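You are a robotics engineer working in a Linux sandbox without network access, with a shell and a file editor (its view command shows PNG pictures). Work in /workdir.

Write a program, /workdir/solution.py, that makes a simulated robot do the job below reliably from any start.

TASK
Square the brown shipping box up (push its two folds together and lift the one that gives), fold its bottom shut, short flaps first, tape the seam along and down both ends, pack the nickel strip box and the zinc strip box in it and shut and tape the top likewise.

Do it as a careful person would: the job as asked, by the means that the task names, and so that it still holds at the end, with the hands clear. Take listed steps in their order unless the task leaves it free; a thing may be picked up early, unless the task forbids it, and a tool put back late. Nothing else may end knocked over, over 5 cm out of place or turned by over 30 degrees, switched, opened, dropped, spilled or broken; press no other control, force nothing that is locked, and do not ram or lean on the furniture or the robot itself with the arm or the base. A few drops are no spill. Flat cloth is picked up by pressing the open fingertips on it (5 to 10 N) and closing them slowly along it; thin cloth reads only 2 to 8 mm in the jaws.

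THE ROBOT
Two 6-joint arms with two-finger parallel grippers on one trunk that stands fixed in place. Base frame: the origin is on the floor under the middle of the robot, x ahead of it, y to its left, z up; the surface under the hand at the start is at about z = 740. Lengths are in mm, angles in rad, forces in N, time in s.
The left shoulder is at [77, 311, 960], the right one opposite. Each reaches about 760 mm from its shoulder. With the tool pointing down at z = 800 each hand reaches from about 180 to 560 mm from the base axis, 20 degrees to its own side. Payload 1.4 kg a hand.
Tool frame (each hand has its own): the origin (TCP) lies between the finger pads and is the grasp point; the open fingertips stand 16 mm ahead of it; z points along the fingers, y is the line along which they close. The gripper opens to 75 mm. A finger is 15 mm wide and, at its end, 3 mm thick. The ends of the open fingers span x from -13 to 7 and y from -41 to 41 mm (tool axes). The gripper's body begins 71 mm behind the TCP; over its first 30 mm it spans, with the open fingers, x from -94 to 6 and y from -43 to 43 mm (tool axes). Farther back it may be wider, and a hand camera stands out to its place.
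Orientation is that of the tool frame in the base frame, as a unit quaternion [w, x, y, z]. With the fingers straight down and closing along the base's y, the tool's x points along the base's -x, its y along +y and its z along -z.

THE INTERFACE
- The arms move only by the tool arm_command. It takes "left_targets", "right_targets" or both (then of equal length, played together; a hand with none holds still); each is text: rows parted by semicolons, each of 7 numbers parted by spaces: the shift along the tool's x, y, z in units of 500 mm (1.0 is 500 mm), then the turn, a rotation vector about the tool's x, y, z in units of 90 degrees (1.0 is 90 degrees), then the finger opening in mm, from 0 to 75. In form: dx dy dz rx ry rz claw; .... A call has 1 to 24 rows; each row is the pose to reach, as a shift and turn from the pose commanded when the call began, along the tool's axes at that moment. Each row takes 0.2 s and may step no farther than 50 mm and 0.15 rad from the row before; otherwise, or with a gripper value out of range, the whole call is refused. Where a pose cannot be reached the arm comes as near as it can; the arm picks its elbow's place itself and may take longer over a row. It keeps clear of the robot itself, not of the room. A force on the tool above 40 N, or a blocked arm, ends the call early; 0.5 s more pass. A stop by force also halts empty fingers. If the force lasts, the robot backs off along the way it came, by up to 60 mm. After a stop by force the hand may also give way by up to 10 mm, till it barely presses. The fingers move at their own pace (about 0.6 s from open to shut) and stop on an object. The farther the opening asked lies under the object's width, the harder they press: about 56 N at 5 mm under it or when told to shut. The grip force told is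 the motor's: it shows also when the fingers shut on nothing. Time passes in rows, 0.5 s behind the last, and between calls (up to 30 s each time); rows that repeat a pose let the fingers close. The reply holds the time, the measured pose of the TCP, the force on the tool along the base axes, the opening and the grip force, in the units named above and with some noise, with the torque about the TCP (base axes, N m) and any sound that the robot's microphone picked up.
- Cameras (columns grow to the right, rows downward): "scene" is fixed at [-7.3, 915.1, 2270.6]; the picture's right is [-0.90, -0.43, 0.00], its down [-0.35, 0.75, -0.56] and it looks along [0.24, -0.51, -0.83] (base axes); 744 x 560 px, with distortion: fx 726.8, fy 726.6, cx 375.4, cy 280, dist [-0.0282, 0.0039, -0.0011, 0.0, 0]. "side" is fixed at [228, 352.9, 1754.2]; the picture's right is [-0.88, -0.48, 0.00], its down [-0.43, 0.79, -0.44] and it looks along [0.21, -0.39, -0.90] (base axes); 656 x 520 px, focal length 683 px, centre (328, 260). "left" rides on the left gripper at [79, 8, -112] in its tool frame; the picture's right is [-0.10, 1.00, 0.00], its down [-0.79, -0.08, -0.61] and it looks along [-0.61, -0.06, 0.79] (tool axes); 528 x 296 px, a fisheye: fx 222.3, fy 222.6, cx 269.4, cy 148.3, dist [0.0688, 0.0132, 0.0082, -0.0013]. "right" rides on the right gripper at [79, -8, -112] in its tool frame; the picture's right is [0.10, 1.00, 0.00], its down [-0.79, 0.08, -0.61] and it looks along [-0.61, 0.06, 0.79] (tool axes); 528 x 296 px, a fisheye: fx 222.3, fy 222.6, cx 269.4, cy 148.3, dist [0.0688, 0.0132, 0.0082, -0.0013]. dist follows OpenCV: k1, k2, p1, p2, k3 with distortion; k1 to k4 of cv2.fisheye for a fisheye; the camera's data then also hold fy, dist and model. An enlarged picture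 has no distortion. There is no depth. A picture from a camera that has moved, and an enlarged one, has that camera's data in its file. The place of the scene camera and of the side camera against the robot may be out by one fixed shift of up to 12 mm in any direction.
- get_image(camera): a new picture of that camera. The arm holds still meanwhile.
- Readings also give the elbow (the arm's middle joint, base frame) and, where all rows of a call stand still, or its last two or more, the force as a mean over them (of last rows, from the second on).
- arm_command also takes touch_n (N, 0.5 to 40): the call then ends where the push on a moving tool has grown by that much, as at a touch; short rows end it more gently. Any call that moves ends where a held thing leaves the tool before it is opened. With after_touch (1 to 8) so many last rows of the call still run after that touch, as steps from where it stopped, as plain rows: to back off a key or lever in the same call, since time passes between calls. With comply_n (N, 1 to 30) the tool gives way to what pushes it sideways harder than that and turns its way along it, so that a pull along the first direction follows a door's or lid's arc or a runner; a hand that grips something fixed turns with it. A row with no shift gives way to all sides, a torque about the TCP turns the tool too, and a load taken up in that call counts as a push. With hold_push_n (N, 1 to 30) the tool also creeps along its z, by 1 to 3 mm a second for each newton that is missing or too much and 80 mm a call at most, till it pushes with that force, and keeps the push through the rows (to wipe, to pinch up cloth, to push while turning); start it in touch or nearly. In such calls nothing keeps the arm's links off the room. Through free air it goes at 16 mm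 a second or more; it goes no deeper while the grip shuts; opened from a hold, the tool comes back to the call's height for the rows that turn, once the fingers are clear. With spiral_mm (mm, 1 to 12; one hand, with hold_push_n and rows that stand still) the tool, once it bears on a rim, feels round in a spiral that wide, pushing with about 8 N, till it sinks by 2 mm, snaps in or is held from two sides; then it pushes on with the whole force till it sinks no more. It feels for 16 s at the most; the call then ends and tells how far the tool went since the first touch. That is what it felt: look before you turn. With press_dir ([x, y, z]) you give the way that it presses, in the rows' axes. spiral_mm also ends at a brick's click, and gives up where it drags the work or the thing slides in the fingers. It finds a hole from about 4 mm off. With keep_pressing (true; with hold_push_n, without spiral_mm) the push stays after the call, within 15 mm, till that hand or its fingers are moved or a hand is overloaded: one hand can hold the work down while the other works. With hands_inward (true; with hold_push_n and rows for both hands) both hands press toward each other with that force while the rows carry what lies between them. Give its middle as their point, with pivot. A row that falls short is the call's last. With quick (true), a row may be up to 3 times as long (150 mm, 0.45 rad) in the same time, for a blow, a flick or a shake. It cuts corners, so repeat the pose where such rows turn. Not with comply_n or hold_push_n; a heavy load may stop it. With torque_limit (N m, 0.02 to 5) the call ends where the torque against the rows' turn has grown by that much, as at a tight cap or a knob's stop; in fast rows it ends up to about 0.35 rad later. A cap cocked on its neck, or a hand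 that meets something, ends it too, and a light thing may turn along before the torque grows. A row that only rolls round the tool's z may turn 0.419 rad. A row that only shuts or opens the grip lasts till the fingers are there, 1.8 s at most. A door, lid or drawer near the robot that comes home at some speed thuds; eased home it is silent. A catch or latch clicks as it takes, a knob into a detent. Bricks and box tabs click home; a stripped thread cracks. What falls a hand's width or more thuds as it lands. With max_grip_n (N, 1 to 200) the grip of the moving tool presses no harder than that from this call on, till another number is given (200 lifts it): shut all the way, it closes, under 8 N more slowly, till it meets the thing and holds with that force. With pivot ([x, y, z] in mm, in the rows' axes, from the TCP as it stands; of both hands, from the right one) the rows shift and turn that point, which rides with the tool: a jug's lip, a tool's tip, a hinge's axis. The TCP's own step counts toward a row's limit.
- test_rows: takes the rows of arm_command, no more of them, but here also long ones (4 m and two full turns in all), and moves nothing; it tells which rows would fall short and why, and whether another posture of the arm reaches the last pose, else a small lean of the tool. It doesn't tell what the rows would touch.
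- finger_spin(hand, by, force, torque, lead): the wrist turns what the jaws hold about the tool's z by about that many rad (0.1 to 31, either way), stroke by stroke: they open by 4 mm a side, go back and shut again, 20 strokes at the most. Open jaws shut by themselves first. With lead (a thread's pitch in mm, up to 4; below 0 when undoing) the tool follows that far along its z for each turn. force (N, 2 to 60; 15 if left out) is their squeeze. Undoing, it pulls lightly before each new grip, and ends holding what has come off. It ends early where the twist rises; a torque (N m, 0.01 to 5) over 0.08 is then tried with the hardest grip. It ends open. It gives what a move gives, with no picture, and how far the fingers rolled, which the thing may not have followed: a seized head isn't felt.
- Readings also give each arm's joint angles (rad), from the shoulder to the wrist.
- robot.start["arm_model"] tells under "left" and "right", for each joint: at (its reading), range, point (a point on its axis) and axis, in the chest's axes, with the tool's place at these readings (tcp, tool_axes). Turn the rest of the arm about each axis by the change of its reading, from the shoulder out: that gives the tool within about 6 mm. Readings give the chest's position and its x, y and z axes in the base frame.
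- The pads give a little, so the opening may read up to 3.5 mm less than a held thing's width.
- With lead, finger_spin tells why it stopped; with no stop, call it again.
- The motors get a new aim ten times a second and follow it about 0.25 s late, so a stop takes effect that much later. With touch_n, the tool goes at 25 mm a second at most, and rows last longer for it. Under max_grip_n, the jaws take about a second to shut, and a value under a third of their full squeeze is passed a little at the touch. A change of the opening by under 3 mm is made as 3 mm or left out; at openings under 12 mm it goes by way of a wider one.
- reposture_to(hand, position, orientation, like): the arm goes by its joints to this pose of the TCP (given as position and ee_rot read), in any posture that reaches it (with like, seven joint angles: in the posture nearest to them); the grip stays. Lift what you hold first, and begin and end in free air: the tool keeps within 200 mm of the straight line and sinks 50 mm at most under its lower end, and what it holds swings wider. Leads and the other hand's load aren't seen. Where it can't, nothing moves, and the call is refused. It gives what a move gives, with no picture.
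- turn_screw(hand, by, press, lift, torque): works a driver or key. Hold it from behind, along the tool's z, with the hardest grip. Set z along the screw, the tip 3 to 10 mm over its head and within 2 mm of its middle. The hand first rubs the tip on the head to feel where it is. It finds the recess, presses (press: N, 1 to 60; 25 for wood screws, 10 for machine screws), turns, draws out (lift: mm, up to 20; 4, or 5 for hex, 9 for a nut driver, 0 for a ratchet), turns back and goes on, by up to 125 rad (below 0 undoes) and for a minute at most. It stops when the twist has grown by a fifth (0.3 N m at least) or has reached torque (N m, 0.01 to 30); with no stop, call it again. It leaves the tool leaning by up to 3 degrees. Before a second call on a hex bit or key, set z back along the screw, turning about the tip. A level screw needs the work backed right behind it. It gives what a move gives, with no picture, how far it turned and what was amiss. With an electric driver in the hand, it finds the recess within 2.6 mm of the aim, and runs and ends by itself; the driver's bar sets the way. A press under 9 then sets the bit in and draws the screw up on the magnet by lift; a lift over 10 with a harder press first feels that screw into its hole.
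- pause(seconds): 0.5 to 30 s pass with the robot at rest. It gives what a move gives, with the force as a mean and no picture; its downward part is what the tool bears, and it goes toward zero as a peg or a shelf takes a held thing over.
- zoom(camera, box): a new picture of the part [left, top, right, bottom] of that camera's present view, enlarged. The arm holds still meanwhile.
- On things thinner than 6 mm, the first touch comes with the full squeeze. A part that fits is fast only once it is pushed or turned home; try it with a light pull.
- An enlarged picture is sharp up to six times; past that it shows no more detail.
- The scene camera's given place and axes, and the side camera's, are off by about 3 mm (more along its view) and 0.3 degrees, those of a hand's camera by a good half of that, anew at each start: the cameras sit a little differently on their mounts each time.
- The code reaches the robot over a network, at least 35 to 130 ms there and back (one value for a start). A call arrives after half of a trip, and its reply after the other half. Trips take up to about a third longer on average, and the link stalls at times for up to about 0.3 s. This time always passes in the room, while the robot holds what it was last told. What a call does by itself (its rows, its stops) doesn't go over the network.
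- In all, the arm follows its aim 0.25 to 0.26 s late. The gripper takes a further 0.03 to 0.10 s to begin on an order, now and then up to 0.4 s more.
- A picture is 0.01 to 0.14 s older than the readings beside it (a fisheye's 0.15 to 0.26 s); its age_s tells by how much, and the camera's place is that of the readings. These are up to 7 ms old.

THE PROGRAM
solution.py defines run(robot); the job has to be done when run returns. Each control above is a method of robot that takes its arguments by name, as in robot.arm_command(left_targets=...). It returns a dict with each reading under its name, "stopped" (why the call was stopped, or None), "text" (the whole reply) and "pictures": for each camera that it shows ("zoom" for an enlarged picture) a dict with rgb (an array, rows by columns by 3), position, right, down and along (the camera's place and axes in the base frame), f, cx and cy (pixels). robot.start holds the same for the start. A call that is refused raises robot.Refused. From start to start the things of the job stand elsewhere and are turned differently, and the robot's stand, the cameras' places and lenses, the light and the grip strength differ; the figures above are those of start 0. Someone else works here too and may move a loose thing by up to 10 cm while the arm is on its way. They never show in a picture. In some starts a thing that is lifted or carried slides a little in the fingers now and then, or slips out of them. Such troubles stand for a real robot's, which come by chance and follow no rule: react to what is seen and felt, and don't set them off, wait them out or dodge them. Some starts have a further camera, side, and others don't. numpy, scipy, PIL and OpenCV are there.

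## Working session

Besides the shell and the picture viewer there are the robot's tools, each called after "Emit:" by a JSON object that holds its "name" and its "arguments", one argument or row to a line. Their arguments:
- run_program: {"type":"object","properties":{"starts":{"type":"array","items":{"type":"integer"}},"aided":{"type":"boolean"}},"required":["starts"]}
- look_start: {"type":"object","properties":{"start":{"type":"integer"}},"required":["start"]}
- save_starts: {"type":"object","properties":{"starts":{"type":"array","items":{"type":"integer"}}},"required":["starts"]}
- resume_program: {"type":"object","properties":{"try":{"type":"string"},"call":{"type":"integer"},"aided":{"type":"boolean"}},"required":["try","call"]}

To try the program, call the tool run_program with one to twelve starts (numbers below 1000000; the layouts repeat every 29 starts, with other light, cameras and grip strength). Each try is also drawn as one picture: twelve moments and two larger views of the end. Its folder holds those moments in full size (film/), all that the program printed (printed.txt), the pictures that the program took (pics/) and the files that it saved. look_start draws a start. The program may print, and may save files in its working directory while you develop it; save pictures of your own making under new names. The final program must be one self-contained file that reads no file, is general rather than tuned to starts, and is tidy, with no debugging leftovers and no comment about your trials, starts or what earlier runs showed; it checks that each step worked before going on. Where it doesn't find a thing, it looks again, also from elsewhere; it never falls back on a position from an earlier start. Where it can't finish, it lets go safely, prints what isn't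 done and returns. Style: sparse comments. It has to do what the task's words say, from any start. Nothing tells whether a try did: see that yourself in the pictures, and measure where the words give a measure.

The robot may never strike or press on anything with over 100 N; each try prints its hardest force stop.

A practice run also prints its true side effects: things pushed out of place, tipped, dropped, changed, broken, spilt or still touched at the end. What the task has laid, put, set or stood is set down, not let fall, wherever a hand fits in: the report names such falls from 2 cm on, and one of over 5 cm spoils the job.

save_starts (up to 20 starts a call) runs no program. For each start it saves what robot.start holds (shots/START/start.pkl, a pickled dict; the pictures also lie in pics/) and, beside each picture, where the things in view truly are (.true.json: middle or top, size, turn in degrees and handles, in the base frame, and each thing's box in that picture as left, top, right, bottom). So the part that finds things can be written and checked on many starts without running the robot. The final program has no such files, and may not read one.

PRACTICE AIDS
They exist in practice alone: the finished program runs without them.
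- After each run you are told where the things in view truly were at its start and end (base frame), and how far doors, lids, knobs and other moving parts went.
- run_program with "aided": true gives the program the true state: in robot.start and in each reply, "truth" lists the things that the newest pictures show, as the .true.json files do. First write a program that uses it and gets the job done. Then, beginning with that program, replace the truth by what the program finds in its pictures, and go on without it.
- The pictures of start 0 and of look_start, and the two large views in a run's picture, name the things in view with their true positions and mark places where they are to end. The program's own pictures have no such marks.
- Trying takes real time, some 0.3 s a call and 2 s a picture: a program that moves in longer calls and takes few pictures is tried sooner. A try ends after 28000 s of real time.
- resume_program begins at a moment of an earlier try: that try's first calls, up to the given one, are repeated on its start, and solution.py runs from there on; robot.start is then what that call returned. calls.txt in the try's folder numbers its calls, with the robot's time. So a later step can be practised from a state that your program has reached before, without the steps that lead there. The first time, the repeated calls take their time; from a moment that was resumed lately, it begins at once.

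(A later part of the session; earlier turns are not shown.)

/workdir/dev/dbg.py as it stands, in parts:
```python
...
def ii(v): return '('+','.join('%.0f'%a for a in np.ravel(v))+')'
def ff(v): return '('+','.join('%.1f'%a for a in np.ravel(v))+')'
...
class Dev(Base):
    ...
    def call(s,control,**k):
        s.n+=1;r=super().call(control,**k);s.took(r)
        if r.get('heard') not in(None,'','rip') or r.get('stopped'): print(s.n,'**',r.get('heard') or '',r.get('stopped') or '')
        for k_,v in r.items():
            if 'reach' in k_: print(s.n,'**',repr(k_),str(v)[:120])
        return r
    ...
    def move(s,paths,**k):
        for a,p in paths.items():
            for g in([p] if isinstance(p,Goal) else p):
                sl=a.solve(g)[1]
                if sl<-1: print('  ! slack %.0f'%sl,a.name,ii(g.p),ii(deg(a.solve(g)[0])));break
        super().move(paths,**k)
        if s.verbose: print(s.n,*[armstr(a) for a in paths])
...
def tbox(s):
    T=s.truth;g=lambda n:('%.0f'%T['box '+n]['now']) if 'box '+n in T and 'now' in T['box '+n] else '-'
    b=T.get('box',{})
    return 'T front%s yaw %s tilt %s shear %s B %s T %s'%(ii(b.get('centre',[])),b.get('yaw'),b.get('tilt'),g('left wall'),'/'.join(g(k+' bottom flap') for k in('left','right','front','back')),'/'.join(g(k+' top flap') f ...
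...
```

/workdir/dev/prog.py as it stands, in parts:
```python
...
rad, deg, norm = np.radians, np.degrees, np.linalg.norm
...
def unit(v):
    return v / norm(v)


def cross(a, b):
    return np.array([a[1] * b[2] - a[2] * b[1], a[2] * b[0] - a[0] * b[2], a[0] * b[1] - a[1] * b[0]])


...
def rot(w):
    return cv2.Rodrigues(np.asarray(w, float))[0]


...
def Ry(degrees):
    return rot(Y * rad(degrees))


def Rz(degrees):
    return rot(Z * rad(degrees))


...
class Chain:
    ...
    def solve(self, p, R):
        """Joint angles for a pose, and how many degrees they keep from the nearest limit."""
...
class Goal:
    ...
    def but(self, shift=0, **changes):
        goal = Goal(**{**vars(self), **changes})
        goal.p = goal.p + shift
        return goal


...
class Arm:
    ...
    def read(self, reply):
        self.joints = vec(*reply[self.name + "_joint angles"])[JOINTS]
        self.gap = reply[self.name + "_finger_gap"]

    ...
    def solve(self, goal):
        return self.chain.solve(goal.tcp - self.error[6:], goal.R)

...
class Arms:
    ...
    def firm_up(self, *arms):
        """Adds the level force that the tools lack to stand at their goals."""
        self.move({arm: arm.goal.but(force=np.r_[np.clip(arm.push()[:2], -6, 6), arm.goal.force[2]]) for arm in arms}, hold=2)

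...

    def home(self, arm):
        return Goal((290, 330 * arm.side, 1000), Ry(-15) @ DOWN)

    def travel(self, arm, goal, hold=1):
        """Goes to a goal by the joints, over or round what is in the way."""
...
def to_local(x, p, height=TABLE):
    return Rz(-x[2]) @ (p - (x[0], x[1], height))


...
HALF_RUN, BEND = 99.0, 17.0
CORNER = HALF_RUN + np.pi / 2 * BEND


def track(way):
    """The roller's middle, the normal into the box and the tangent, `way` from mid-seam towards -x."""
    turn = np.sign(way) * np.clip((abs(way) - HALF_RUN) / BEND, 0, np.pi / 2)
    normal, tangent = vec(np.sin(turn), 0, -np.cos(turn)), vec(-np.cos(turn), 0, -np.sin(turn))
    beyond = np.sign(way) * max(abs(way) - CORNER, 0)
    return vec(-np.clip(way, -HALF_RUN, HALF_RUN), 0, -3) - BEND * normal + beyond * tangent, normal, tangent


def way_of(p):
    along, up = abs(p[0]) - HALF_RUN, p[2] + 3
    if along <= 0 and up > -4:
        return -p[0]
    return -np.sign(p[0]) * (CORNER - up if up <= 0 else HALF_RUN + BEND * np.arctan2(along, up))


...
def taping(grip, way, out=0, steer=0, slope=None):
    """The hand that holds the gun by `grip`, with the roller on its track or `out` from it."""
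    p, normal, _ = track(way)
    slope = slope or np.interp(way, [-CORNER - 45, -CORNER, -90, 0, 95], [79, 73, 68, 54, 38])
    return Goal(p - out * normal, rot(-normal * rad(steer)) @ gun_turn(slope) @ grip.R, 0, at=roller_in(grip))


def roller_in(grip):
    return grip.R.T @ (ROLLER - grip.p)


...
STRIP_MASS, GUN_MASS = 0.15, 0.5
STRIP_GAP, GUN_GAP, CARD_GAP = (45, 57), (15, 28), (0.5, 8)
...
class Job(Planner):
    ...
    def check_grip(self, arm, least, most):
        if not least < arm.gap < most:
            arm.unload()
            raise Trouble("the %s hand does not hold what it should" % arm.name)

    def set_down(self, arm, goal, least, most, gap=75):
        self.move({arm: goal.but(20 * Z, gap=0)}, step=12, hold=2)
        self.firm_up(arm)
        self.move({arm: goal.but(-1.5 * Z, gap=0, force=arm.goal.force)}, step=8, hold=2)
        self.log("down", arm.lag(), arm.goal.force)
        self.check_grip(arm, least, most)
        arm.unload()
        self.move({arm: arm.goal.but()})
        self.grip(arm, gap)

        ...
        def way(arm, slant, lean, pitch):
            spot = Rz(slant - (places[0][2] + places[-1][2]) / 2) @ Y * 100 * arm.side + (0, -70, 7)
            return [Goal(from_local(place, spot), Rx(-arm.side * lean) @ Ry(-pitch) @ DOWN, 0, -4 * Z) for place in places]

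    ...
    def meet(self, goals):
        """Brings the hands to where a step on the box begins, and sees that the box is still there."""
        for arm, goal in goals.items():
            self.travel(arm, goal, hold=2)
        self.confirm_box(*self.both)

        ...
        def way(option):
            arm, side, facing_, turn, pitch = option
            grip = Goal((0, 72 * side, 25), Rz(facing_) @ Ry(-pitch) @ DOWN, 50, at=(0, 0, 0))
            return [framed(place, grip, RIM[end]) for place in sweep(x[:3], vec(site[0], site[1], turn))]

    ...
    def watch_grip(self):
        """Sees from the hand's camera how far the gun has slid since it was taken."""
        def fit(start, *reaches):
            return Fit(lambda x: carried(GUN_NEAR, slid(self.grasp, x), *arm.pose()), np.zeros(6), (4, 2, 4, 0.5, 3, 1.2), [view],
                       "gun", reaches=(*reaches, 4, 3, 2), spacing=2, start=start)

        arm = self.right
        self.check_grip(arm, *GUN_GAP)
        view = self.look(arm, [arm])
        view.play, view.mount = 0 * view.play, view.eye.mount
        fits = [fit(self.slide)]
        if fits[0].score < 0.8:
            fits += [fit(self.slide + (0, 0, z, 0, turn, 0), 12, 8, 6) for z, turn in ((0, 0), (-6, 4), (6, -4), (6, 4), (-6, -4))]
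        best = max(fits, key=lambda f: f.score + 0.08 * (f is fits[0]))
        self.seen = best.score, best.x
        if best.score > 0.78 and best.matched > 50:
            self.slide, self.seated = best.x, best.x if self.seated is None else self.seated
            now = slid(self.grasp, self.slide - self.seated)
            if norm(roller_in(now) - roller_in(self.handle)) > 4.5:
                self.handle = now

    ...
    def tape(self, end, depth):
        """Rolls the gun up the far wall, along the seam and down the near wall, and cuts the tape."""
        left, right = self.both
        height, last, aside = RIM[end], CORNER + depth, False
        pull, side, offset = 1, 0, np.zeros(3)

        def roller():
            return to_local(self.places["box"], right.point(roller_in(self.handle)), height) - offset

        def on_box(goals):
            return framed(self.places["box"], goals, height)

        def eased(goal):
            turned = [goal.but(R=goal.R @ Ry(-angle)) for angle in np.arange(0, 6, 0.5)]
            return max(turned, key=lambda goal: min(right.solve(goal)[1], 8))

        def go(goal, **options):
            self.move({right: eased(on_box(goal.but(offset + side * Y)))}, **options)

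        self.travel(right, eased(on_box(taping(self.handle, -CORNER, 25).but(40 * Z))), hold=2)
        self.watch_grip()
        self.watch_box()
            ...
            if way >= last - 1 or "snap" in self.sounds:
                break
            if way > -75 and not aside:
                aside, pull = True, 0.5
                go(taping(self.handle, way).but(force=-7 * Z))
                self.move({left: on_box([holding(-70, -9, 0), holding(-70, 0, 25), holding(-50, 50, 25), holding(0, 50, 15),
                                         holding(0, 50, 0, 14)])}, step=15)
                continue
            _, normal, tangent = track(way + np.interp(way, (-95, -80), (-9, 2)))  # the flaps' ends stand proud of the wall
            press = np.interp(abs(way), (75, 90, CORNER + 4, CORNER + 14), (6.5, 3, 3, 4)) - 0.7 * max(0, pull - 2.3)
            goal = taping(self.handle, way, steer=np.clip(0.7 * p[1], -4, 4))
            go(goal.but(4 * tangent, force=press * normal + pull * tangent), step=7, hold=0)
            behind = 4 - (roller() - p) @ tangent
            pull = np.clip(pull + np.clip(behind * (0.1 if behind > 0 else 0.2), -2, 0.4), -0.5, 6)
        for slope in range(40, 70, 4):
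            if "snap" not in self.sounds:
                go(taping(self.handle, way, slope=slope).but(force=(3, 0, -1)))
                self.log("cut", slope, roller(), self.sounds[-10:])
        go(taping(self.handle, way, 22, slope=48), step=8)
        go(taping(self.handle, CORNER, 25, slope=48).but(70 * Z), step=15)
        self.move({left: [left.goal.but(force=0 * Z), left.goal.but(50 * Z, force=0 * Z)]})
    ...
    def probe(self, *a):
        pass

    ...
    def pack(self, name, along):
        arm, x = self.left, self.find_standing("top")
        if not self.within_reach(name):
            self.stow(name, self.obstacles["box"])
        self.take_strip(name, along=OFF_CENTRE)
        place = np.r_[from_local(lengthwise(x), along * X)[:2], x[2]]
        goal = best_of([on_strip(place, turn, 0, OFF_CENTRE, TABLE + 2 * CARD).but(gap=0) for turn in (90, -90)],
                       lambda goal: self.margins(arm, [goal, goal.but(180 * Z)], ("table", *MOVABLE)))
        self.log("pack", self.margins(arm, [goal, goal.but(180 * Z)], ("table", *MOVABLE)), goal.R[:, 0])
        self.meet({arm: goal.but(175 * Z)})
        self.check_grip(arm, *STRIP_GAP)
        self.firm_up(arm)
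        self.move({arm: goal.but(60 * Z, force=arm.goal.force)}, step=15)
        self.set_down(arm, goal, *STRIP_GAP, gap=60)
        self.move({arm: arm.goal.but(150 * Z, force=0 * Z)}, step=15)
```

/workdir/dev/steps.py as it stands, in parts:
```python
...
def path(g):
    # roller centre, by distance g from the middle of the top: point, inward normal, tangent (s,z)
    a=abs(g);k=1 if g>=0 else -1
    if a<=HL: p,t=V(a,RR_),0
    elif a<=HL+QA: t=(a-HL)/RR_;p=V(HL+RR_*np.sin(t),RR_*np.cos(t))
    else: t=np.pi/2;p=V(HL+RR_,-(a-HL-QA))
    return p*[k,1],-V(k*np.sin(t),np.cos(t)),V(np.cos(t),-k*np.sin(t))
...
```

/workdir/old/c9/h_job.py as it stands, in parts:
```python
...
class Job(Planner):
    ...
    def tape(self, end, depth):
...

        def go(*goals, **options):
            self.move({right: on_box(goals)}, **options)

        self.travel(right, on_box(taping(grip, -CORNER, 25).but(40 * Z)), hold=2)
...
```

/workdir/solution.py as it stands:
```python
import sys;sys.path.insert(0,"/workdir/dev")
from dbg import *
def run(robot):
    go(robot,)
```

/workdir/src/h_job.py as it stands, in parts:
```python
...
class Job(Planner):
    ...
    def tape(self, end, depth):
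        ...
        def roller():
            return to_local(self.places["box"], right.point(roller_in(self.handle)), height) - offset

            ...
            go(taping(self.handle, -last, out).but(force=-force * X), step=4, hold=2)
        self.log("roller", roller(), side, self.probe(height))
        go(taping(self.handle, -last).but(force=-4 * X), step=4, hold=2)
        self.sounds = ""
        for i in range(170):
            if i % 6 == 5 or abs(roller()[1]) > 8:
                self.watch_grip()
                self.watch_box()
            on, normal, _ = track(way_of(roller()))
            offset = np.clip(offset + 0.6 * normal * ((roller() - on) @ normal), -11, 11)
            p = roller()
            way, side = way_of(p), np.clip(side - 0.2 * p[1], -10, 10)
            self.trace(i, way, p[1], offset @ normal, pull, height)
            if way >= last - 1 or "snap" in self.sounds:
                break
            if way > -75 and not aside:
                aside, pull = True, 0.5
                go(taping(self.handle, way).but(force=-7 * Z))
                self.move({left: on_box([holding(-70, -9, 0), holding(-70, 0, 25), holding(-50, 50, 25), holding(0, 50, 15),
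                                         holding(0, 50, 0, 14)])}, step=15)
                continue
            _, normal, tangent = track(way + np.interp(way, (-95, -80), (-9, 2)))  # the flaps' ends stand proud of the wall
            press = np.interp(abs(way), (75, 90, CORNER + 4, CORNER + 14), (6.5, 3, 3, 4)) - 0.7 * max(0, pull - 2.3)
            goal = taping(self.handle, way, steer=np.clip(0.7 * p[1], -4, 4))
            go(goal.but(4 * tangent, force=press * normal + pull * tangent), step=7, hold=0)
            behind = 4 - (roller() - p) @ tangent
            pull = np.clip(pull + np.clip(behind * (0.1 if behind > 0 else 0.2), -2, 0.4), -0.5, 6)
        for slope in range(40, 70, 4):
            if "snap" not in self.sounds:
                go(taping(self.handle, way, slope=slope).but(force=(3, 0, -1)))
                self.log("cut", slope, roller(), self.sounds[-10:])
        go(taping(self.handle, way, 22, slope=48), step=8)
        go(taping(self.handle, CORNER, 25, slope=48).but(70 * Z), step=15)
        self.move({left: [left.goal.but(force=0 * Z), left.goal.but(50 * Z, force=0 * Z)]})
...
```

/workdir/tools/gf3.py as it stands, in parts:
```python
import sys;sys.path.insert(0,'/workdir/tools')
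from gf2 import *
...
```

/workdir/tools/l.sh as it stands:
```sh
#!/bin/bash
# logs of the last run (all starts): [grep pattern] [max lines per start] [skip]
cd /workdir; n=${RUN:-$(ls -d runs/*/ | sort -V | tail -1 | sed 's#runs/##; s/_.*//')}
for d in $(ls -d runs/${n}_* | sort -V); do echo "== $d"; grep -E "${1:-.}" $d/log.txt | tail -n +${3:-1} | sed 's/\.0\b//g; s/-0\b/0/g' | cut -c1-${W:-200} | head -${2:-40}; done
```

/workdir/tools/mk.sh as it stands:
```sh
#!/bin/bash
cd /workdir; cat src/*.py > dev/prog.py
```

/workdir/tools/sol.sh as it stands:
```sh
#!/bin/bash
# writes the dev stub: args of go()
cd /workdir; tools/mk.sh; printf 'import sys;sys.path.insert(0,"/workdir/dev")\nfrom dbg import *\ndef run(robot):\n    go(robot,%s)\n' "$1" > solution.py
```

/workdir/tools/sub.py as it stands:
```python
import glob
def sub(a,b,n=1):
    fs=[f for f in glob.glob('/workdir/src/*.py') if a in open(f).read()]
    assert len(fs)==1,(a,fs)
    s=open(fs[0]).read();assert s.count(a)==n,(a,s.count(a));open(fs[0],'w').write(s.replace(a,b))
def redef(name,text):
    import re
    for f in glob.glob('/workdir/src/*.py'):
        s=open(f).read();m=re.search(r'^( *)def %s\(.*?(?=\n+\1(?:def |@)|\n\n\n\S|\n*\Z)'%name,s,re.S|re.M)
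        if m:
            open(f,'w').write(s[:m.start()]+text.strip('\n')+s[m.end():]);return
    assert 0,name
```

```bash
cd /workdir; cat > /tmp/e.py <<'EOF'
import sys;sys.path.insert(0,'/workdir/tools')
from sub import *
sub("roller_in(self.handle)) > 4.5:","roller_in(self.handle)) > 6:")
sub("pull, side, offset = 1, 0, np.zeros(3)","pull, side, offset, tangent = 1, 0, np.zeros(3), Z")
sub("""            _, normal, tangent = track(way + np.interp(way, (-95, -80), (-9, 2)))  # the flaps' ends stand proud of the wall
            press = np.interp(abs(way), (75, 90, CORNER + 4, CORNER + 14), (6.5, 3, 3, 4)) - 0.7 * max(0, pull - 2.3)
            goal = taping(self.handle, way, steer=np.clip(0.7 * p[1], -4, 4))
            go(goal.but(4 * tangent, force=press * normal + pull * tangent), step=7, hold=0)
""","""            rising = np.clip(min((p[0] - 92) / 9, (28 - p[2] - offset[2]) / 6), 0, 1)  # the flaps' ends stand proud of the far wall
            before, (_, normal, tangent) = tangent, track(way + 2 if way > -80 else -HALF_RUN - rising * (CORNER - HALF_RUN))
            pull *= before @ tangent
            force = pull * tangent + normal * (np.interp(way, *PRESS) - 0.5 * max(0, pull - 2.5))
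            here, ahead = (taping(self.handle, w, steer=np.clip(0.7 * p[1], -4, 4)).but(force=force) for w in (way, way + 4))
            right.goal = final(here)
            right.q = right.solve(right.goal)[0]
            go(ahead.but(p=here.p + 4 * tangent), step=7, hold=0)
""")
sub("""        def eased(goal):
            turned = [goal.but(R=goal.R @ Ry(-angle)) for angle in np.arange(0, 6, 0.5)]
            return max(turned, key=lambda goal: min(right.solve(goal)[1], 8))

        def go(goal, **options):
            self.move({right: eased(on_box(goal.but(offset + side * Y)))}, **options)

        self.travel(right, eased(on_box(taping(self.handle, -CORNER, 25).but(40 * Z))), hold=2)
""","""        def final(goal):
            turned = on_box([goal.but(offset + side * Y, R=goal.R @ Ry(-angle)) for angle in np.arange(0, 6, 0.25)])
            return max(turned, key=lambda goal: min(right.solve(goal)[1], 8))

        def go(goal, **options):
            self.move({right: final(goal)}, **options)

        self.travel(right, final(taping(self.handle, -CORNER, 25).but(40 * Z)), hold=2)
""")
sub("""CORNER = HALF_RUN + np.pi / 2 * BEND
""","""CORNER = HALF_RUN + np.pi / 2 * BEND
PRESS = (-145, -130, -98, -75, 75, 90, 130, 142), (4, 1.7, 1.7, 6.5, 6.5, 2.5, 2.5, 4)  # on the roller, along its way
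""")
EOF
python3 /tmp/e.py; cat >> dev/dbg.py <<'EOF'
_restore=restore
def restore(robot,run,name):
    j=_restore(robot,run,name)
    if not hasattr(j,'slide'): j.slide=np.zeros(6)
    if j.right.mass: j.right.mass=GUN_MASS
    return j
EOF
tools/sol.sh "'077_start3','gun bottom',until='zinc'"
```

```text
(no output)
```

Emit:
{"name": "resume_program", "arguments": {
  "try": "077_start3",
  "call": 215,
  "aided": true
}}

```text
start 3: the program ran to its end; ended at 540 s after 41 calls; force stops 0; side effects: ct gun is still touched; picture: runs/078_start3/film.png
truly, at the start (base frame, mm): brown shipping box middle [379.0, -132.0, 742.0], turned -3.0 degrees; nickel strip box middle [305.0, 58.0, 758.0], turned -115.0 degrees; brown shipping box inside top [377.0, -171.0, 813.0], turned -3.0 degrees; zinc strip box middle [501.0, 96.0, 758.0], turned 38.0 degrees; brown shipping box left bottom flap middle [345.0, -207.0, 748.0], turned to 0.0 degrees (shut 90.0, open 0.0); brown shipping box left wall middle [349.0, -130.0, 748.0], turned to 2.0 degrees (shut 90.0, open 0.0); brown shipping box front bottom flap middle [375.0, -213.0, 742.0], turned to 0.0 degrees (shut 90.0, open 0.0); brown shipping box left top flap middle [353.0, -53.0, 748.0], turned to 0.0 degrees (shut 90.0, open 0.0); brown shipping box front top flap middle [383.0, -50.0, 742.0], turned to 0.0 degrees (shut 90.0, open 0.0); brown shipping box back wall middle [518.0, -139.0, 751.0], turned to 178.0 degrees (shut 90.0, open 0.0); brown shipping box back bottom flap middle [514.0, -220.0, 751.0], turned to 0.0 degrees (shut 90.0, open 0.0); brown shipping box back top flap middle [523.0, -57.0, 751.0], turned to 0.0 degrees (shut 90.0, open 0.0); brown shipping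 box right top flap middle [552.0, -63.0, 744.0], turned to -0.0 degrees (shut 90.0, open 0.0); box leaflet middle [733.0, -82.0, 873.0], turned -90.0 degrees; red tape gun middle [496.0, -489.0, 769.0], turned -3.0 degrees
truly, at the end (base frame, mm): brown shipping box middle [401.0, -98.0, 856.0], turned 176.0 degrees; nickel strip box middle [308.0, 139.0, 758.0], turned 180.0 degrees; brown shipping box inside top [396.0, -169.0, 896.0], turned 176.0 degrees; zinc strip box middle [504.0, 160.0, 758.0], turned 0.0 degrees; brown shipping box front bottom flap middle [398.0, -133.0, 909.0], turned to 78.7 degrees (shut 90.0, open 0.0); red tape gun middle [194.0, -158.0, 1115.0], turned -5.0 degrees; brown shipping box right bottom flap middle [329.0, -165.0, 899.0], turned to 89.1 degrees (shut 90.0, open 0.0); brown shipping box left bottom flap middle [461.0, -174.0, 899.0], turned to 89.1 degrees (shut 90.0, open 0.0); brown shipping box back bottom flap middle [391.0, -206.0, 909.0], turned to 78.6 degrees (shut 90.0, open 0.0); brown shipping box right wall middle [293.0, -162.0, 856.0], turned to 89.1 degrees (shut 90.0, open 0.0); brown shipping box left wall middle [496.0, -177.0, 856.0], turned to 89.1 degrees (shut 90.0, open 0.0); brown shipping box back wall middle [388.0, -241.0, 856.0], turned to 90.9 degrees (shut 90.0, open 0.0); brown shipping box front top flap middle [401.0, -99.0, 775.0], turned to 1.4 degrees (shut 90.0, open 0.0); brown shipping box right top flap middle [293.0, -162.0, 779.0], turned to 0.0 degrees (shut 90.0, open 0.0); brown shipping box left top flap middle [496.0, -177.0, 779.0], turned to 0.0 degrees (shut 90.0, open 0.0); brown shipping box back top flap middle [388.0, -241.0, 775.0], turned to -0.4 degrees (shut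 90.0, open 0.0)
truly, parts that move: brown shipping box left bottom flap turns from 90 (shut) to 0 (open) degrees: 0 at the start, 0 to 141.9 on the way, 89.1 at the end; brown shipping box left wall turns from 90 (shut) to 0 (open) degrees: 2 at the start, 2 to 135 on the way, 89.1 at the end; brown shipping box front bottom flap turns from 90 (shut) to 0 (open) degrees: 0 at the start, -0.7 to 90.3 on the way, 78.7 at the end; brown shipping box left top flap turns from 90 (shut) to 0 (open) degrees: 0 at the start, 0 to 0 on the way, 0 at the end; brown shipping box front top flap turns from 90 (shut) to 0 (open) degrees: 0 at the start, 0 to 2.7 on the way, 1.4 at the end; brown shipping box back wall turns from 90 (shut) to 0 (open) degrees: 178 at the start, 45 to 178 on the way, 90.9 at the end; brown shipping box back bottom flap turns from 90 (shut) to 0 (open) degrees: 0 at the start, -1.9 to 90.4 on the way, 78.6 at the end; brown shipping box back top flap turns from 90 (shut) to 0 (open) degrees: 0 at the start, -1.6 to 1.4 on the way, -0.4 at the end
```

```bash
cd /workdir; W=230 tools/l.sh . 40; cat runs/078_start3/calls.txt | tail -45 | cut -c1-120 | head -50 | tail -22
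```

```text
== runs/078_start3
224 roller (117.7,0.3,-48.3) -4.3 true(116,1,-50) err(2,0,1) raw(2,0,1) box(0,2,-1) seen 0.9 (0.3,0.3,0.3,0.2)
232 -172/0:1 -171/0:1.3 -168/0:1.3 -166/0:1.5 -162/2:1.6 -157/1:1.3 o2 true(114,0,-35) err(1,1,1) raw(1,1,1) box(1,2,-1) seen 0.9 (0.1,0.4,0.2,0.4)
240 -150/3:0.8 -150/0:1.2 -142/2:0.5 -142/0:0.9 -139/2:0.9 -133/0:0.6 o1 true(114,-1,-11) err(1,0,1) raw(1,0,1) box(1,2,-1) seen 0.9 (0.3,0.5,0.3,0.7)
248 -130/1:0.7 -129/0:1 -125/1:1 -122/0:1.1 -113/1:0.6 -108/1:0.1 o-2 true(106,0,15) err(4,1,-1) raw(4,1,-1) box(1,2,-1) seen 0.9 (0.4,0.4,0.4,0.6)
252 ** snap, rip 
255 ** snap 
TROUBLE tape bottom the tape does not reach down the near end T front(401,-98,856) yaw 176 tilt 90 shear 89 B 89/89/79/79 T 0/0/1/0
CHECKPOINT fail 256
235 515.3 s arm_command
236 516.1 s arm_command
237 516.9 s arm_command
238 517.6 s arm_command
239 517.7 s get_image
240 518.0 s get_image
241 518.9 s arm_command
242 519.7 s arm_command
243 520.5 s arm_command
244 521.2 s arm_command
245 522.1 s arm_command
246 522.9 s arm_command
247 522.9 s get_image
248 523.2 s get_image
249 524.1 s arm_command
250 525.0 s arm_command
251 525.8 s arm_command
252 526.9 s arm_command
253 532.1 s arm_command
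254 533.8 s arm_command
255 537.4 s arm_command
256 539.9 s arm_command
```

```bash
cd /workdir; cat >> dev/dbg.py <<'EOF'
def _trace(s,i,way,y,sunk,pull,height):
    if getattr(s,'fine',None) and s.fine[0]<way<s.fine[1]:
        s.call('get_image',camera='right');s.call('get_image',camera='scene');g=s.right.goal
        print(s.n,'w%.0f pull %.1f'%(way,pull),'F',ff(Rz(-s.places['box'][2])@g.force),'goal',ii(to_local(s.places['box'],g.p,height)),s.probe(height)[:34],tbox(s).split('B ')[1][:12],ff(s.right.lead),s.sounds[-6:]);s.tr=[]
        return
    s.tr=(s.tr if i%6 else [])+['%.0f/%.0f:%.1f'%(way,y,pull)]
    if i%6==5: print(s.n,*s.tr,'o%.0f'%sunk,s.probe(height))
Dev.trace=_trace
Dev.fine=(-128,-40)
EOF
tools/sol.sh "'077_start3','gun bottom',until='zinc'"
```

```text
(no output)
```

Emit:
{"name": "resume_program", "arguments": {
  "try": "077_start3",
  "call": 215,
  "aided": true
}}

```text
start 3: the program ran to its end; ended at 535 s after 54 calls; force stops 0; side effects: ct gun is still touched; picture: runs/079_start3/film.png
truly, at the start (base frame, mm): brown shipping box middle [379.0, -132.0, 742.0], turned -3.0 degrees; nickel strip box middle [305.0, 58.0, 758.0], turned -115.0 degrees; brown shipping box inside top [377.0, -171.0, 813.0], turned -3.0 degrees; zinc strip box middle [501.0, 96.0, 758.0], turned 38.0 degrees; brown shipping box left bottom flap middle [345.0, -207.0, 748.0], turned to 0.0 degrees (shut 90.0, open 0.0); brown shipping box left wall middle [349.0, -130.0, 748.0], turned to 2.0 degrees (shut 90.0, open 0.0); brown shipping box front bottom flap middle [375.0, -213.0, 742.0], turned to 0.0 degrees (shut 90.0, open 0.0); brown shipping box left top flap middle [353.0, -53.0, 748.0], turned to 0.0 degrees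 (shut 90.0, open 0.0); brown shipping box front top flap middle [383.0, -50.0, 742.0], turned to 0.0 degrees (shut 90.0, open 0.0); brown shipping box back wall middle [518.0, -139.0, 751.0], turned to 178.0 degrees (shut 90.0, open 0.0); brown shipping box back bottom flap middle [514.0, -220.0, 751.0], turned to 0.0 degrees (shut 90.0, open 0.0); brown shipping box back top flap middle [523.0, -57.0, 751.0], turned to 0.0 degrees (shut 90.0, open 0.0); brown shipping box right top flap middle [552.0, -63.0, 744.0], turned to -0.0 degrees (shut 90.0, open 0.0); box leaflet middle [733.0, -82.0, 873.0], turned -90.0 degrees; red tape gun middle [496.0, -489.0, 769.0], turned -3.0 degrees
truly, at the end (base frame, mm): brown shipping box middle [403.0, -93.0, 856.0], turned 174.0 degrees; nickel strip box middle [308.0, 139.0, 758.0], turned 180.0 degrees; brown shipping box inside top [396.0, -164.0, 896.0], turned 174.0 degrees; zinc strip box middle [504.0, 160.0, 758.0], turned 0.0 degrees; brown shipping box right bottom flap middle [329.0, -158.0, 900.0], turned to 87.6 degrees (shut 90.0, open 0.0); red tape gun middle [195.0, -158.0, 1113.0], turned -6.0 degrees; brown shipping box back bottom flap middle [390.0, -207.0, 924.0], turned to 53.2 degrees (shut 90.0, open 0.0); brown shipping box front bottom flap middle [400.0, -121.0, 924.0], turned to 53.1 degrees (shut 90.0, open 0.0); brown shipping box right wall middle [294.0, -154.0, 856.0], turned to 89.1 degrees (shut 90.0, open 0.0); brown shipping box back wall middle [387.0, -236.0, 856.0], turned to 90.9 degrees (shut 90.0, open 0.0); brown shipping box left bottom flap middle [461.0, -170.0, 900.0], turned to 87.6 degrees (shut 90.0, open 0.0); brown shipping box right top flap middle [294.0, -154.0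, 779.0], turned to 0.0 degrees (shut 90.0, open 0.0); brown shipping box front top flap middle [403.0, -94.0, 775.0], turned to 1.9 degrees (shut 90.0, open 0.0); box leaflet middle [733.0, -82.0, 873.0], turned -90.0 degrees
truly, parts that move: brown shipping box left bottom flap turns from 90 (shut) to 0 (open) degrees: 0 at the start, 0 to 90.1 on the way, 87.6 at the end; brown shipping box left wall turns from 90 (shut) to 0 (open) degrees: 2 at the start, 2 to 89.1 on the way, 89.1 at the end; brown shipping box front bottom flap turns from 90 (shut) to 0 (open) degrees: 0 at the start, 0 to 90.2 on the way, 53.1 at the end; brown shipping box left top flap turns from 90 (shut) to 0 (open) degrees: 0 at the start, 0 to 0 on the way, 0 at the end; brown shipping box front top flap turns from 90 (shut) to 0 (open) degrees: 0 at the start, 0 to 2.4 on the way, 1.9 at the end; brown shipping box back wall turns from 90 (shut) to 0 (open) degrees: 178 at the start, 90.9 to 178 on the way, 90.9 at the end; brown shipping box back bottom flap turns from 90 (shut) to 0 (open) degrees: 0 at the start, 0 to 90.4 on the way, 53.2 at the end; brown shipping box back top flap turns from 90 (shut) to 0 (open) degrees: 0 at the start, -1.3 to 0 on the way, -1.3 at the end
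```

```bash
cd /workdir; W=230 tools/l.sh . 60
```

```text
== runs/079_start3
224 roller (117.9,0.1,-48.5) -3.9 true(114,1,-50) err(3,-1,1) raw(3,-1,1) box(1,2,-1) seen 0.9 (0.2,0.3,0.3,0.2)
232 -173/0:1 -169/1:1 -165/0:1 -163/1:1.2 -162/0:1.5 -159/2:1.6 o2 true(116,0,-38) err(-2,2,1) raw(-2,2,1) box(1,2,-1) seen 0.9 (0.1,0.3,0.2,0.4)
240 -154/1:1.4 -153/2:1.7 -147/2:1.3 -145/2:1.5 -139/2:1.1 -134/1:0.9 o1 true(115,1,-11) err(1,-1,0) raw(1,-1,0) box(1,2,-1) seen 0.9 (0.3,0.5,0.3,0.6)
244 w-125 pull 0.5 F (-2,0,1.1) goal (116,-7,-5) true(116,3,-3) err(2,-3,1) raw(2,- 90/90/83/90  (-1,-1,1,-1,-1,0.9) riprip
247 w-118 pull 0 F (-1.7,0,0.5) goal (117,-7,2) true(112,3,3) err(2,0,2) raw(2,0 90/90/83/90  (-1,-1,1,0,-1,-1) riprip
250 w-113 pull 0 F (-1.7,0,0) goal (115,-8,8) true(110,1,8) err(1,0,1) raw(1,0 90/90/83/90  (0.6,-1,-1,1,0.4,-1) riprip
253 w-105 pull 0.5 F (-1.7,0,0) goal (112,-8,12) true(107,1,24) err(2,1,0) raw(2,1, 90/90/83/90  (0.5,-1,0.9,1,0.2,-1) riprip
258 w-97 pull 0.4 F (-1.1,0,-1.4) goal (106,-8,23) true(97,-3,21) err(3,1,0) raw(3,1, 90/90/83/90  (0.2,-1,1,0.7,0.4,-1) riprip
261 w-80 pull 0.5 F (-1.2,0,-1.6) goal (97,-8,24) true(80,-4,21) err(3,2,0) raw(3,2, 90/90/83/90  (0.3,-1,1,-1,0.3,-1) riprip
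262 ** snap, rip 
266 w-67 pull 0.5 F (0.3,0,-5.4) goal (79,-7,22) true(70,-8,14) err(0,0,-1) raw(0, 90/90/90/90  (0.5,-1,1,-1,0.2,-1) p, rip
268 ** snap 
TROUBLE tape bottom the tape does not reach down the near end T front(403,-93,856) yaw 174 tilt 90 shear 89 B 88/88/53/53 T 0/0/2/-1
CHECKPOINT fail 269
```

```bash
cd /workdir; cat > /tmp/e.py <<'EOF'
import sys;sys.path.insert(0,'/workdir/tools')
from sub import *
sub("pull, side, offset, tangent = 1, 0, np.zeros(3), Z","pull, side, offset = 1, 0, np.zeros(3)")
sub("""        def go(goal, **options):
            self.move({right: final(goal)}, **options)
""","""        def go(*goals, **options):
            self.move({right: [final(goal) for goal in goals]}, **options)
""")
sub("""            on, normal, _ = track(way_of(roller()))
            offset = np.clip(offset + 0.6 * normal * ((roller() - on) @ normal), -11, 11)
""","""            if not -CORNER < way_of(roller()) < -90:
                on, normal, _ = track(way_of(roller()))
                offset = np.clip(offset + 0.6 * normal * ((roller() - on) @ normal), -11, 11)
""")
s=open('/workdir/src/h_job.py').read()
a=s.index("            rising = np.clip(");b=s.index("            behind = 4 -")
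s=s[:a]+"""            if way < -HALF_RUN and (p[0] < 103 or p[2] > 21):  # the flaps' ends stand proud of the far wall
                pull = 0.3
                go(taping(self.handle, -90, 8), taping(self.handle, -90).but(force=-6.5 * Z), step=20, hold=0)
                continue
            _, normal, tangent = track(-CORNER if way < -HALF_RUN else way + 2)
            force = pull * tangent + normal * (np.interp(way, *PRESS) - 0.5 * max(0, pull - 2.5))
            here, ahead = (taping(self.handle, w, steer=np.clip(0.7 * p[1], -4, 4)).but(force=force) for w in (way, way + 4))
            here.p = p * (1, 0, 1) if -CORNER < way < -HALF_RUN else here.p
            right.goal = final(here)
            right.q = right.solve(right.goal)[0]
            go(ahead.but(p=here.p + 4 * tangent), step=7, hold=0)
"""+s[b:]
open('/workdir/src/h_job.py','w').write(s)
sub("PRESS = (-145, -130, -98, -75, 75, 90, 130, 142), (4, 1.7, 1.7, 6.5, 6.5, 2.5, 2.5, 4)","PRESS = (-140, -122, -100, -99, 75, 90, 130, 142), (4, 1.7, 1.7, 6.5, 6.5, 2.5, 2.5, 4)")
EOF
python3 /tmp/e.py; sed -i 's/^Dev.fine=.*/Dev.fine=(-122,-70)/' dev/dbg.py; tools/sol.sh "'077_start3','gun bottom',until='zinc'"
```

```text
(no output)
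```

Emit:
{"name": "resume_program", "arguments": {
  "try": "077_start3",
  "call": 215,
  "aided": true
}}

```text
start 3: the program ran to its end; ended at 776 s after 240 calls; force stops 0; side effects: none; picture: runs/080_start3/film.png
truly, at the start (base frame, mm): brown shipping box middle [379.0, -132.0, 742.0], turned -3.0 degrees; nickel strip box middle [305.0, 58.0, 758.0], turned -115.0 degrees; brown shipping box inside top [377.0, -171.0, 813.0], turned -3.0 degrees; zinc strip box middle [501.0, 96.0, 758.0], turned 38.0 degrees; brown shipping box left bottom flap middle [345.0, -207.0, 748.0], turned to 0.0 degrees (shut 90.0, open 0.0); brown shipping box left wall middle [349.0, -130.0, 748.0], turned to 2.0 degrees (shut 90.0, open 0.0); brown shipping box front bottom flap middle [375.0, -213.0, 742.0], turned to 0.0 degrees (shut 90.0, open 0.0); brown shipping box left top flap middle [353.0, -53.0, 748.0], turned to 0.0 degrees (shut 90.0, open 0.0); brown shipping box front top flap middle [383.0, -50.0, 742.0], turned to 0.0 degrees (shut 90.0, open 0.0); brown shipping box back wall middle [518.0, -139.0, 751.0], turned to 178.0 degrees (shut 90.0, open 0.0); brown shipping box back bottom flap middle [514.0, -220.0, 751.0], turned to 0.0 degrees (shut 90.0, open 0.0); brown shipping box back top flap middle [523.0, -57.0, 751.0], turned to 0.0 degrees (shut 90.0, open 0.0); brown shipping box right top flap middle [552.0, -63.0, 744.0], turned to -0.0 degrees (shut 90.0, open 0.0); box leaflet middle [733.0, -82.0, 873.0], turned -90.0 degrees; red tape gun middle [496.0, -489.0, 769.0], turned -3.0 degrees
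truly, at the end (base frame, mm): brown shipping box middle [366.0, -13.0, 787.0], turned -3.0 degrees; nickel strip box middle [397.0, -77.0, 765.0], turned 88.0 degrees; brown shipping box inside top [362.0, -85.0, 748.0], turned -3.0 degrees; zinc strip box middle [334.0, -82.0, 765.0], turned -90.0 degrees; brown shipping box front top flap middle [366.0, -13.0, 869.0], turned to -0.8 degrees (shut 90.0, open 0.0); brown shipping box left top flap middle [261.0, -80.0, 865.0], turned to -0.5 degrees (shut 90.0, open 0.0); brown shipping box back top flap middle [361.0, -155.0, 869.0], turned to 2.7 degrees (shut 90.0, open 0.0); brown shipping box right top flap middle [465.0, -90.0, 865.0], turned to 0.0 degrees (shut 90.0, open 0.0); brown shipping box left wall middle [262.0, -80.0, 787.0], turned to 89.1 degrees (shut 90.0, open 0.0); brown shipping box back wall middle [361.0, -157.0, 787.0], turned to 90.9 degrees (shut 90.0, open 0.0); brown shipping box right wall middle [465.0, -90.0, 787.0], turned to 89.1 degrees (shut 90.0, open 0.0); brown shipping box front bottom flap middle [364.0, -49.0, 742.0], turned to 90.0 degrees (shut 90.0, open 0.0); brown shipping box left bottom flap middle [297.0, -81.0, 745.0], turned to 89.7 degrees (shut 90.0, open 0.0); brown shipping box back bottom flap middle [363.0, -121.0, 742.0], turned to 90.0 degrees (shut 90.0, open 0.0); brown shipping box right bottom flap middle [429.0, -89.0, 745.0], turned to 89.7 degrees (shut 90.0, open 0.0); red tape gun middle [502.0, -494.0, 769.0], turned -3.0 degrees
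truly, parts that move: brown shipping box left bottom flap turns from 90 (shut) to 0 (open) degrees: 0 at the start, 0 to 90.1 on the way, 89.7 at the end; brown shipping box left wall turns from 90 (shut) to 0 (open) degrees: 2 at the start, 2 to 89.1 on the way, 89.1 at the end; brown shipping box front bottom flap turns from 90 (shut) to 0 (open) degrees: 0 at the start, 0 to 90.3 on the way, 90 at the end; brown shipping box left top flap turns from 90 (shut) to 0 (open) degrees: 0 at the start, -0.5 to 0.2 on the way, -0.5 at the end; brown shipping box front top flap turns from 90 (shut) to 0 (open) degrees: 0 at the start, -1.2 to 3.1 on the way, -0.8 at the end; brown shipping box back wall turns from 90 (shut) to 0 (open) degrees: 178 at the start, 90.9 to 178 on the way, 90.9 at the end; brown shipping box back bottom flap turns from 90 (shut) to 0 (open) degrees: 0 at the start, 0 to 90.4 on the way, 90 at the end; brown shipping box back top flap turns from 90 (shut) to 0 (open) degrees: 0 at the start, -1.3 to 2.7 on the way, 2.7 at the end
```

```bash
cd /workdir; W=200 tools/l.sh . 80
```

```text
== runs/080_start3
224 roller (117.7,0.1,-48.6) -4 true(116,1,-50) err(2,-1,1) raw(2,-1,1) box(1,2,-1) seen 0.9 (0.2,0.3,0.3,0.2)
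232 -173/0:1 -168/1:0.8 -166/0:1 -163/1:1.1 -160/0:1.2 -157/1:1.3 o2 true(115,-1,-35) err(-1,2,1) raw(-1,2,1) box(1,2,-1) seen 0.9 (0.1,0.4,0.3,0.4)
240 -155/1:1.5 -151/3:1.4 -148/2:1.5 -141/4:1 -139/0:1.2 -132/1:0.6 o2 true(114,-1,-9) err(0,2,0) raw(0,2,0) box(1,2,-1) seen 0.9 (0.4,0.5,0.4,0.7)
244 w-121 pull 0 F (-2.2,0,0.1) goal (114,-7,1) true(113,0,2) err(1,1,0) raw(1,1 90/90/83/90  (-1,-1,1,0.1,-1,-1) riprip
247 w-114 pull 0.5 F (-1.7,0,0) goal (114,-7,6) true(110,0,8) err(1,1,0) raw(1,1, 90/90/83/90  (-1,-1,0.9,0.8,-1,-1) riprip
250 w-110 pull 0.5 F (-1.7,0,0.5) goal (111,-7,12) true(109,-3,13) err(1,2,0) raw(1, 90/90/83/90  (0.8,-1,0.7,1,0.7,-1) riprip
253 w-103 pull 0.5 F (-1.7,0,0.5) goal (110,-7,17) true(101,-3,20) err(1,2,0) raw(1, 90/90/83/90  (-1,-1,1,0.1,-1,0.8) riprip
258 w-88 pull 0.2 F (-1.7,0,0.5) goal (103,-7,24) true(84,-2,21) err(3,2,1) raw(3,2, 90/90/83/90  (-1,-1,1,0.2,-1,-1) riprip
261 w-70 pull 0.5 F (0.2,0,-6.5) goal (83,-7,19) true(67,-6,13) err(2,1,-1) raw(2,1 90/90/90/90  (-1,-1,1,-1,-1,-1) riprip
269 -65/-5:0.5 -53/-3:0.5 -48/-5:0.5 -46/-5:0.4 -46/-4:0 o2 true(42,-7,13) err(2,3,-1) raw(2,3,-1) box(1,2,0) seen 0.9 (0.6,0.5,0.5,0.6)
277 -45/-4:0.4 -45/-3:0.7 -44/-3:1 -44/-2:1.4 -44/-2:1.8 -43/-1:2.1 o2 true(41,-4,13) err(1,3,-1) raw(1,3,-1) box(1,2,1) seen 0.9 (0.9,0.7,0.6,0.6)
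287 -42/-1:2.4 -38/1:2.4 -34/4:2.4 -23/8:1 -19/5:1 -14/3:0.9 o2 true(11,3,13) err(1,0,-1) raw(1,0,-1) box(0,3,1) seen 0.9 (0.8,-1,0.2,0.8)
295 -3/4:0.5 0/1:0.4 6/0:0.5 10/-4:0.5 15/-4:0.5 17/-4:0.3 o1 true(-18,-6,13) err(-1,2,-1) raw(-1,2,-1) box(-1,3,1) seen 0.8 (1.2,-1.1,0.4,0.8)
303 18/-4:0 20/-4:0.2 23/-3:0.3 24/-3:0.6 25/-3:0.9 28/-1:1 o1 true(-32,-3,13) err(2,2,0) raw(2,2,0) box(-1,3,1) seen 0.7 (1.5,-1.3,0.4,-1)
311 29/-1:1.3 30/-1:1.7 32/0:1.8 37/3:1.7 42/4:1.5 49/4:0.8 o2 true(-49,3,13) err(-2,1,-1) raw(-2,1,-1) box(-1,3,1) seen 0.8 (1.6,-1.3,0.5,-1)
319 54/2:0.5 67/4:0.5 68/-3:0.3 80/5:0.5 76/-5:0.1 89/7:0.5 o3 true(-87,3,13) err(-3,4,-2) raw(-3,4,-2) box(0,1,0) seen 0.8 (1.6,-1.5,0.3,0.6)
326 ** snap, rip 
330 ** snap 
CHECKPOINT tape bottom 331
335 down (9.2,-5.8,10.3) (1.2,0.3,0)
CHECKPOINT lay bottom 338
345 box (407.8,-168.9,-1.1) 0.78 376 (1.1,1.1,0.3)
     T front(408,-96,856) yaw 179 tilt 90 shear 89 B 90/90/90/90 T 0/0/2/-1
350 confirm (0,-3,0.1) 0.77 [[58 63] [51 58] [105 156]]
354 pinch 70.2 (407.8,-167.8,-1.1)
362 swing (407.8,-167.8,-1.1,935) 0.81 (0.8,0,4.7)
369 swing (333,-87.9,0,935) 2.74 (0.5,0,2.2)
374 swing (333,-87.9,0,870.1) 1.94 (0.8,0,0.5)
377 swing (365,-87.9,0,851.4) 2.08 (0.2,0,0.1)
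379 swing (383.5,-87.9,0,835.9) 1.30 (0.3,0,0.6)
381 swing (395.6,-87.9,0,822.1) 1.19 (0.3,0,1.3)
CHECKPOINT over 384
391 box (364.9,-85,-1.9,90.7,-1.6,0.7,0.9,1.8) 0.96 327 (1.1,1.2,0.5)
     T front(366,-12,787) yaw -2 tilt 90 shear 89 B 90/90/90/90 T 0/0/1/-1
394 nickel (309.2,138.3,0.1) 0.97 97
396 nickel (311.1,137.6,0.2) 0.99 74
399 stow nickel (310,110,90) 0 [83.8 109 50] 82.5 82.5
403 down (-2.8,2.5,1.1) (0,0.5,0)
409 nickel (307.2,112.2,89.6) 1.00 106
411 nickel (308.5,111.8,89) 1.00 74
414 pack (10.4,-37.4,141.9,171.5) (0,1,0)
  ! slack -18 left (399,-56,953) (50,60,24,88,90,-42)
419 confirm (0.4,1,0.4) 0.93 [[87 108] [91 91] [84 84]]
  ! slack -18 left (399,-56,953) (50,60,24,88,90,-42)
424 down (-1.9,7.9,5.2) (1.4,-1.4,0)
  ! slack -12 left (399,-56,926) (50,63,24,88,90,-42)
CHECKPOINT nickel 427
434 box (371.1,-88.7,-2.3,90.5,-1.5,0.2,0.6,0.1) 0.97 309 (0.6,1.1,0.7)
     T front(371,-14,787) yaw -3 tilt 90 shear 89 B 90/90/90/90 T 0/0/1/-1
437 zinc (508.6,160.8,0.2) 0.99 148
439 zinc (507.8,158.4,0.1) 0.95 71
442 pack (40.7,-20.8,132.6,159.3) (0,1,0)
  ! slack -10 left (339,-57,953) (56,58,24,88,90,-36)
447 confirm (0.9,2.2,0.5) 0.86 [[59 89] [88 88] [77 82]]
  ! slack -10 left (339,-57,953) (56,58,24,88,90,-36)
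452 down (-3.3,6.6,7.3) (0.6,-2.1,0)
CHECKPOINT zinc 455
```

```bash
cd /workdir; cat > /tmp/e.py <<'EOF'
import sys;sys.path.insert(0,'/workdir/tools')
from sub import *
sub("""            if way < -HALF_RUN and (p[0] < 103 or p[2] > 21):  # the flaps' ends stand proud of the far wall
                pull = 0.3
                go(taping(self.handle, -90, 8), taping(self.handle, -90).but(force=-6.5 * Z), step=20, hold=0)
                continue
            _, normal, tangent = track(-CORNER if way < -HALF_RUN else way + 2)
""","""            over = over and way > -106
            if not over and way > -CORNER and (p[0] < 107 or p[2] > 17):  # the flaps' ends stand proud of the far wall
                over, pull, w = True, 0, -93 if p[2] > 17 else max(way, -93)
                go(taping(self.handle, min(way, w), 9), taping(self.handle, w, 9), taping(self.handle, w).but(force=-6.5 * Z), hold=1)
                continue
            _, normal, tangent = track(max(way + 2, -HALF_RUN) if over else -CORNER)
""")
sub("""            here, ahead = (taping(self.handle, w, steer=np.clip(0.7 * p[1], -4, 4)).but(force=force) for w in (way, way + 4))
            here.p = p * (1, 0, 1) if -CORNER < way < -HALF_RUN else here.p
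""","""            steer += 0.3 * (np.clip(0.7 * p[1], -4, 4) - steer)
            here, ahead = (taping(self.handle, w, steer=steer).but(force=force) for w in (way, way + 4))
            here.p = here.p if over or way < -CORNER else p * (1, 0, 1)
""")
sub("pull, side, offset = 1, 0, np.zeros(3)","pull, side, steer, offset, over = 1, 0, 0, np.zeros(3), False")
sub("PRESS = (-140, -122, -100, -99, 75, 90, 130, 142), (4, 1.7, 1.7, 6.5, 6.5, 2.5, 2.5, 4)","PRESS = (-140, -122, -105, -100, 60, 85, 130, 142), (4, 1.7, 1.7, 6.5, 6.5, 1.7, 1.7, 4)")
sub("goal.but(-1.5 * Z, gap=0, force=arm.goal.force)","goal.but(-5 * Z, gap=0, force=arm.goal.force)")
sub("""    def home(self, arm):""","""    def eased(self, arm, goal):
        \"\"\"The goal, with the hand leaning towards its shoulder as far as it must to get there.\"\"\"
        axis = unit(cross(goal.p - arm.chain.points[0], Z))
        return max((goal.but(R=rot(axis * rad(a)) @ goal.R) for a in range(31)), key=lambda g: min(arm.solve(g)[1], 3))

    def home(self, arm):""")
sub("""        self.meet({arm: goal.but(175 * Z)})
        self.check_grip(arm, *STRIP_GAP)
        self.firm_up(arm)
        self.move({arm: goal.but(60 * Z, force=arm.goal.force)}, step=15)
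        self.set_down(arm, goal, *STRIP_GAP, gap=60)
        self.move({arm: arm.goal.but(150 * Z, force=0 * Z)}, step=15)""","""        way = [self.eased(arm, goal.but(lift * Z)) for lift in range(175, 50, -20)]
        self.meet({arm: way[0]})
        self.check_grip(arm, *STRIP_GAP)
        self.firm_up(arm)
        self.move({arm: [g.but(force=arm.goal.force) for g in way]}, step=15)
        self.set_down(arm, goal, *STRIP_GAP, gap=60)
        self.move({arm: [g.but(gap=60) for g in way[::-1]]}, step=15)""")
EOF
python3 /tmp/e.py; sed -i 's/s.fine\[0\]<way<s.fine\[1\]/s.fine[0]<abs(way)<s.fine[1]/; s/^Dev.fine=.*/Dev.fine=(72,135)/' dev/dbg.py; tools/sol.sh "'077_start3','gun bottom'"
```

```text
(no output)
```

Emit:
{"name": "resume_program", "arguments": {
  "try": "077_start3",
  "call": 215,
  "aided": true
}}

```text
start 3: the program ran to its end; ended at 534 s after 53 calls; force stops 0; side effects: ct gun is still touched; picture: runs/081_start3/film.png
truly, at the start (base frame, mm): brown shipping box middle [379.0, -132.0, 742.0], turned -3.0 degrees; nickel strip box middle [305.0, 58.0, 758.0], turned -115.0 degrees; brown shipping box inside top [377.0, -171.0, 813.0], turned -3.0 degrees; zinc strip box middle [501.0, 96.0, 758.0], turned 38.0 degrees; brown shipping box left bottom flap middle [345.0, -207.0, 748.0], turned to 0.0 degrees (shut 90.0, open 0.0); brown shipping box left wall middle [349.0, -130.0, 748.0], turned to 2.0 degrees (shut 90.0, open 0.0); brown shipping box front bottom flap middle [375.0, -213.0, 742.0], turned to 0.0 degrees (shut 90.0, open 0.0); brown shipping box left top flap middle [353.0, -53.0, 748.0], turned to 0.0 degrees (shut 90.0, open 0.0); brown shipping box front top flap middle [383.0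, -50.0, 742.0], turned to 0.0 degrees (shut 90.0, open 0.0); brown shipping box back wall middle [518.0, -139.0, 751.0], turned to 178.0 degrees (shut 90.0, open 0.0); brown shipping box back bottom flap middle [514.0, -220.0, 751.0], turned to 0.0 degrees (shut 90.0, open 0.0); brown shipping box back top flap middle [523.0, -57.0, 751.0], turned to 0.0 degrees (shut 90.0, open 0.0); brown shipping box right top flap middle [552.0, -63.0, 744.0], turned to -0.0 degrees (shut 90.0, open 0.0); box leaflet middle [733.0, -82.0, 873.0], turned -90.0 degrees; red tape gun middle [496.0, -489.0, 769.0], turned -3.0 degrees
truly, at the end (base frame, mm): brown shipping box middle [400.0, -97.0, 856.0], turned 176.0 degrees; nickel strip box middle [308.0, 139.0, 758.0], turned 180.0 degrees; brown shipping box inside top [395.0, -168.0, 896.0], turned 176.0 degrees; zinc strip box middle [504.0, 160.0, 758.0], turned 0.0 degrees; brown shipping box right bottom flap middle [328.0, -164.0, 899.0], turned to 89.1 degrees (shut 90.0, open 0.0); red tape gun middle [190.0, -157.0, 1112.0], turned -6.0 degrees; brown shipping box back bottom flap middle [390.0, -205.0, 909.0], turned to 78.7 degrees (shut 90.0, open 0.0); brown shipping box front bottom flap middle [398.0, -131.0, 909.0], turned to 78.7 degrees (shut 90.0, open 0.0); brown shipping box right wall middle [292.0, -161.0, 856.0], turned to 89.1 degrees (shut 90.0, open 0.0); brown shipping box back wall middle [388.0, -240.0, 856.0], turned to 90.9 degrees (shut 90.0, open 0.0); brown shipping box left bottom flap middle [460.0, -173.0, 899.0], turned to 89.1 degrees (shut 90.0, open 0.0); brown shipping box right top flap middle [292.0, -160.0, 779.0], turned to 0.0 degrees (shut 90.0, open 0.0); brown shipping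 box front top flap middle [400.0, -98.0, 775.0], turned to 1.9 degrees (shut 90.0, open 0.0); box leaflet middle [733.0, -82.0, 873.0], turned -90.0 degrees
truly, parts that move: brown shipping box left bottom flap turns from 90 (shut) to 0 (open) degrees: 0 at the start, 0 to 90.1 on the way, 89.1 at the end; brown shipping box left wall turns from 90 (shut) to 0 (open) degrees: 2 at the start, 2 to 89.1 on the way, 89.1 at the end; brown shipping box front bottom flap turns from 90 (shut) to 0 (open) degrees: 0 at the start, 0 to 90.1 on the way, 78.7 at the end; brown shipping box left top flap turns from 90 (shut) to 0 (open) degrees: 0 at the start, 0 to 0 on the way, 0 at the end; brown shipping box front top flap turns from 90 (shut) to 0 (open) degrees: 0 at the start, 0 to 2.4 on the way, 1.9 at the end; brown shipping box back wall turns from 90 (shut) to 0 (open) degrees: 178 at the start, 90.9 to 178 on the way, 90.9 at the end; brown shipping box back bottom flap turns from 90 (shut) to 0 (open) degrees: 0 at the start, 0 to 90.4 on the way, 78.7 at the end; brown shipping box back top flap turns from 90 (shut) to 0 (open) degrees: 0 at the start, -1.3 to 0 on the way, -1.3 at the end
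```

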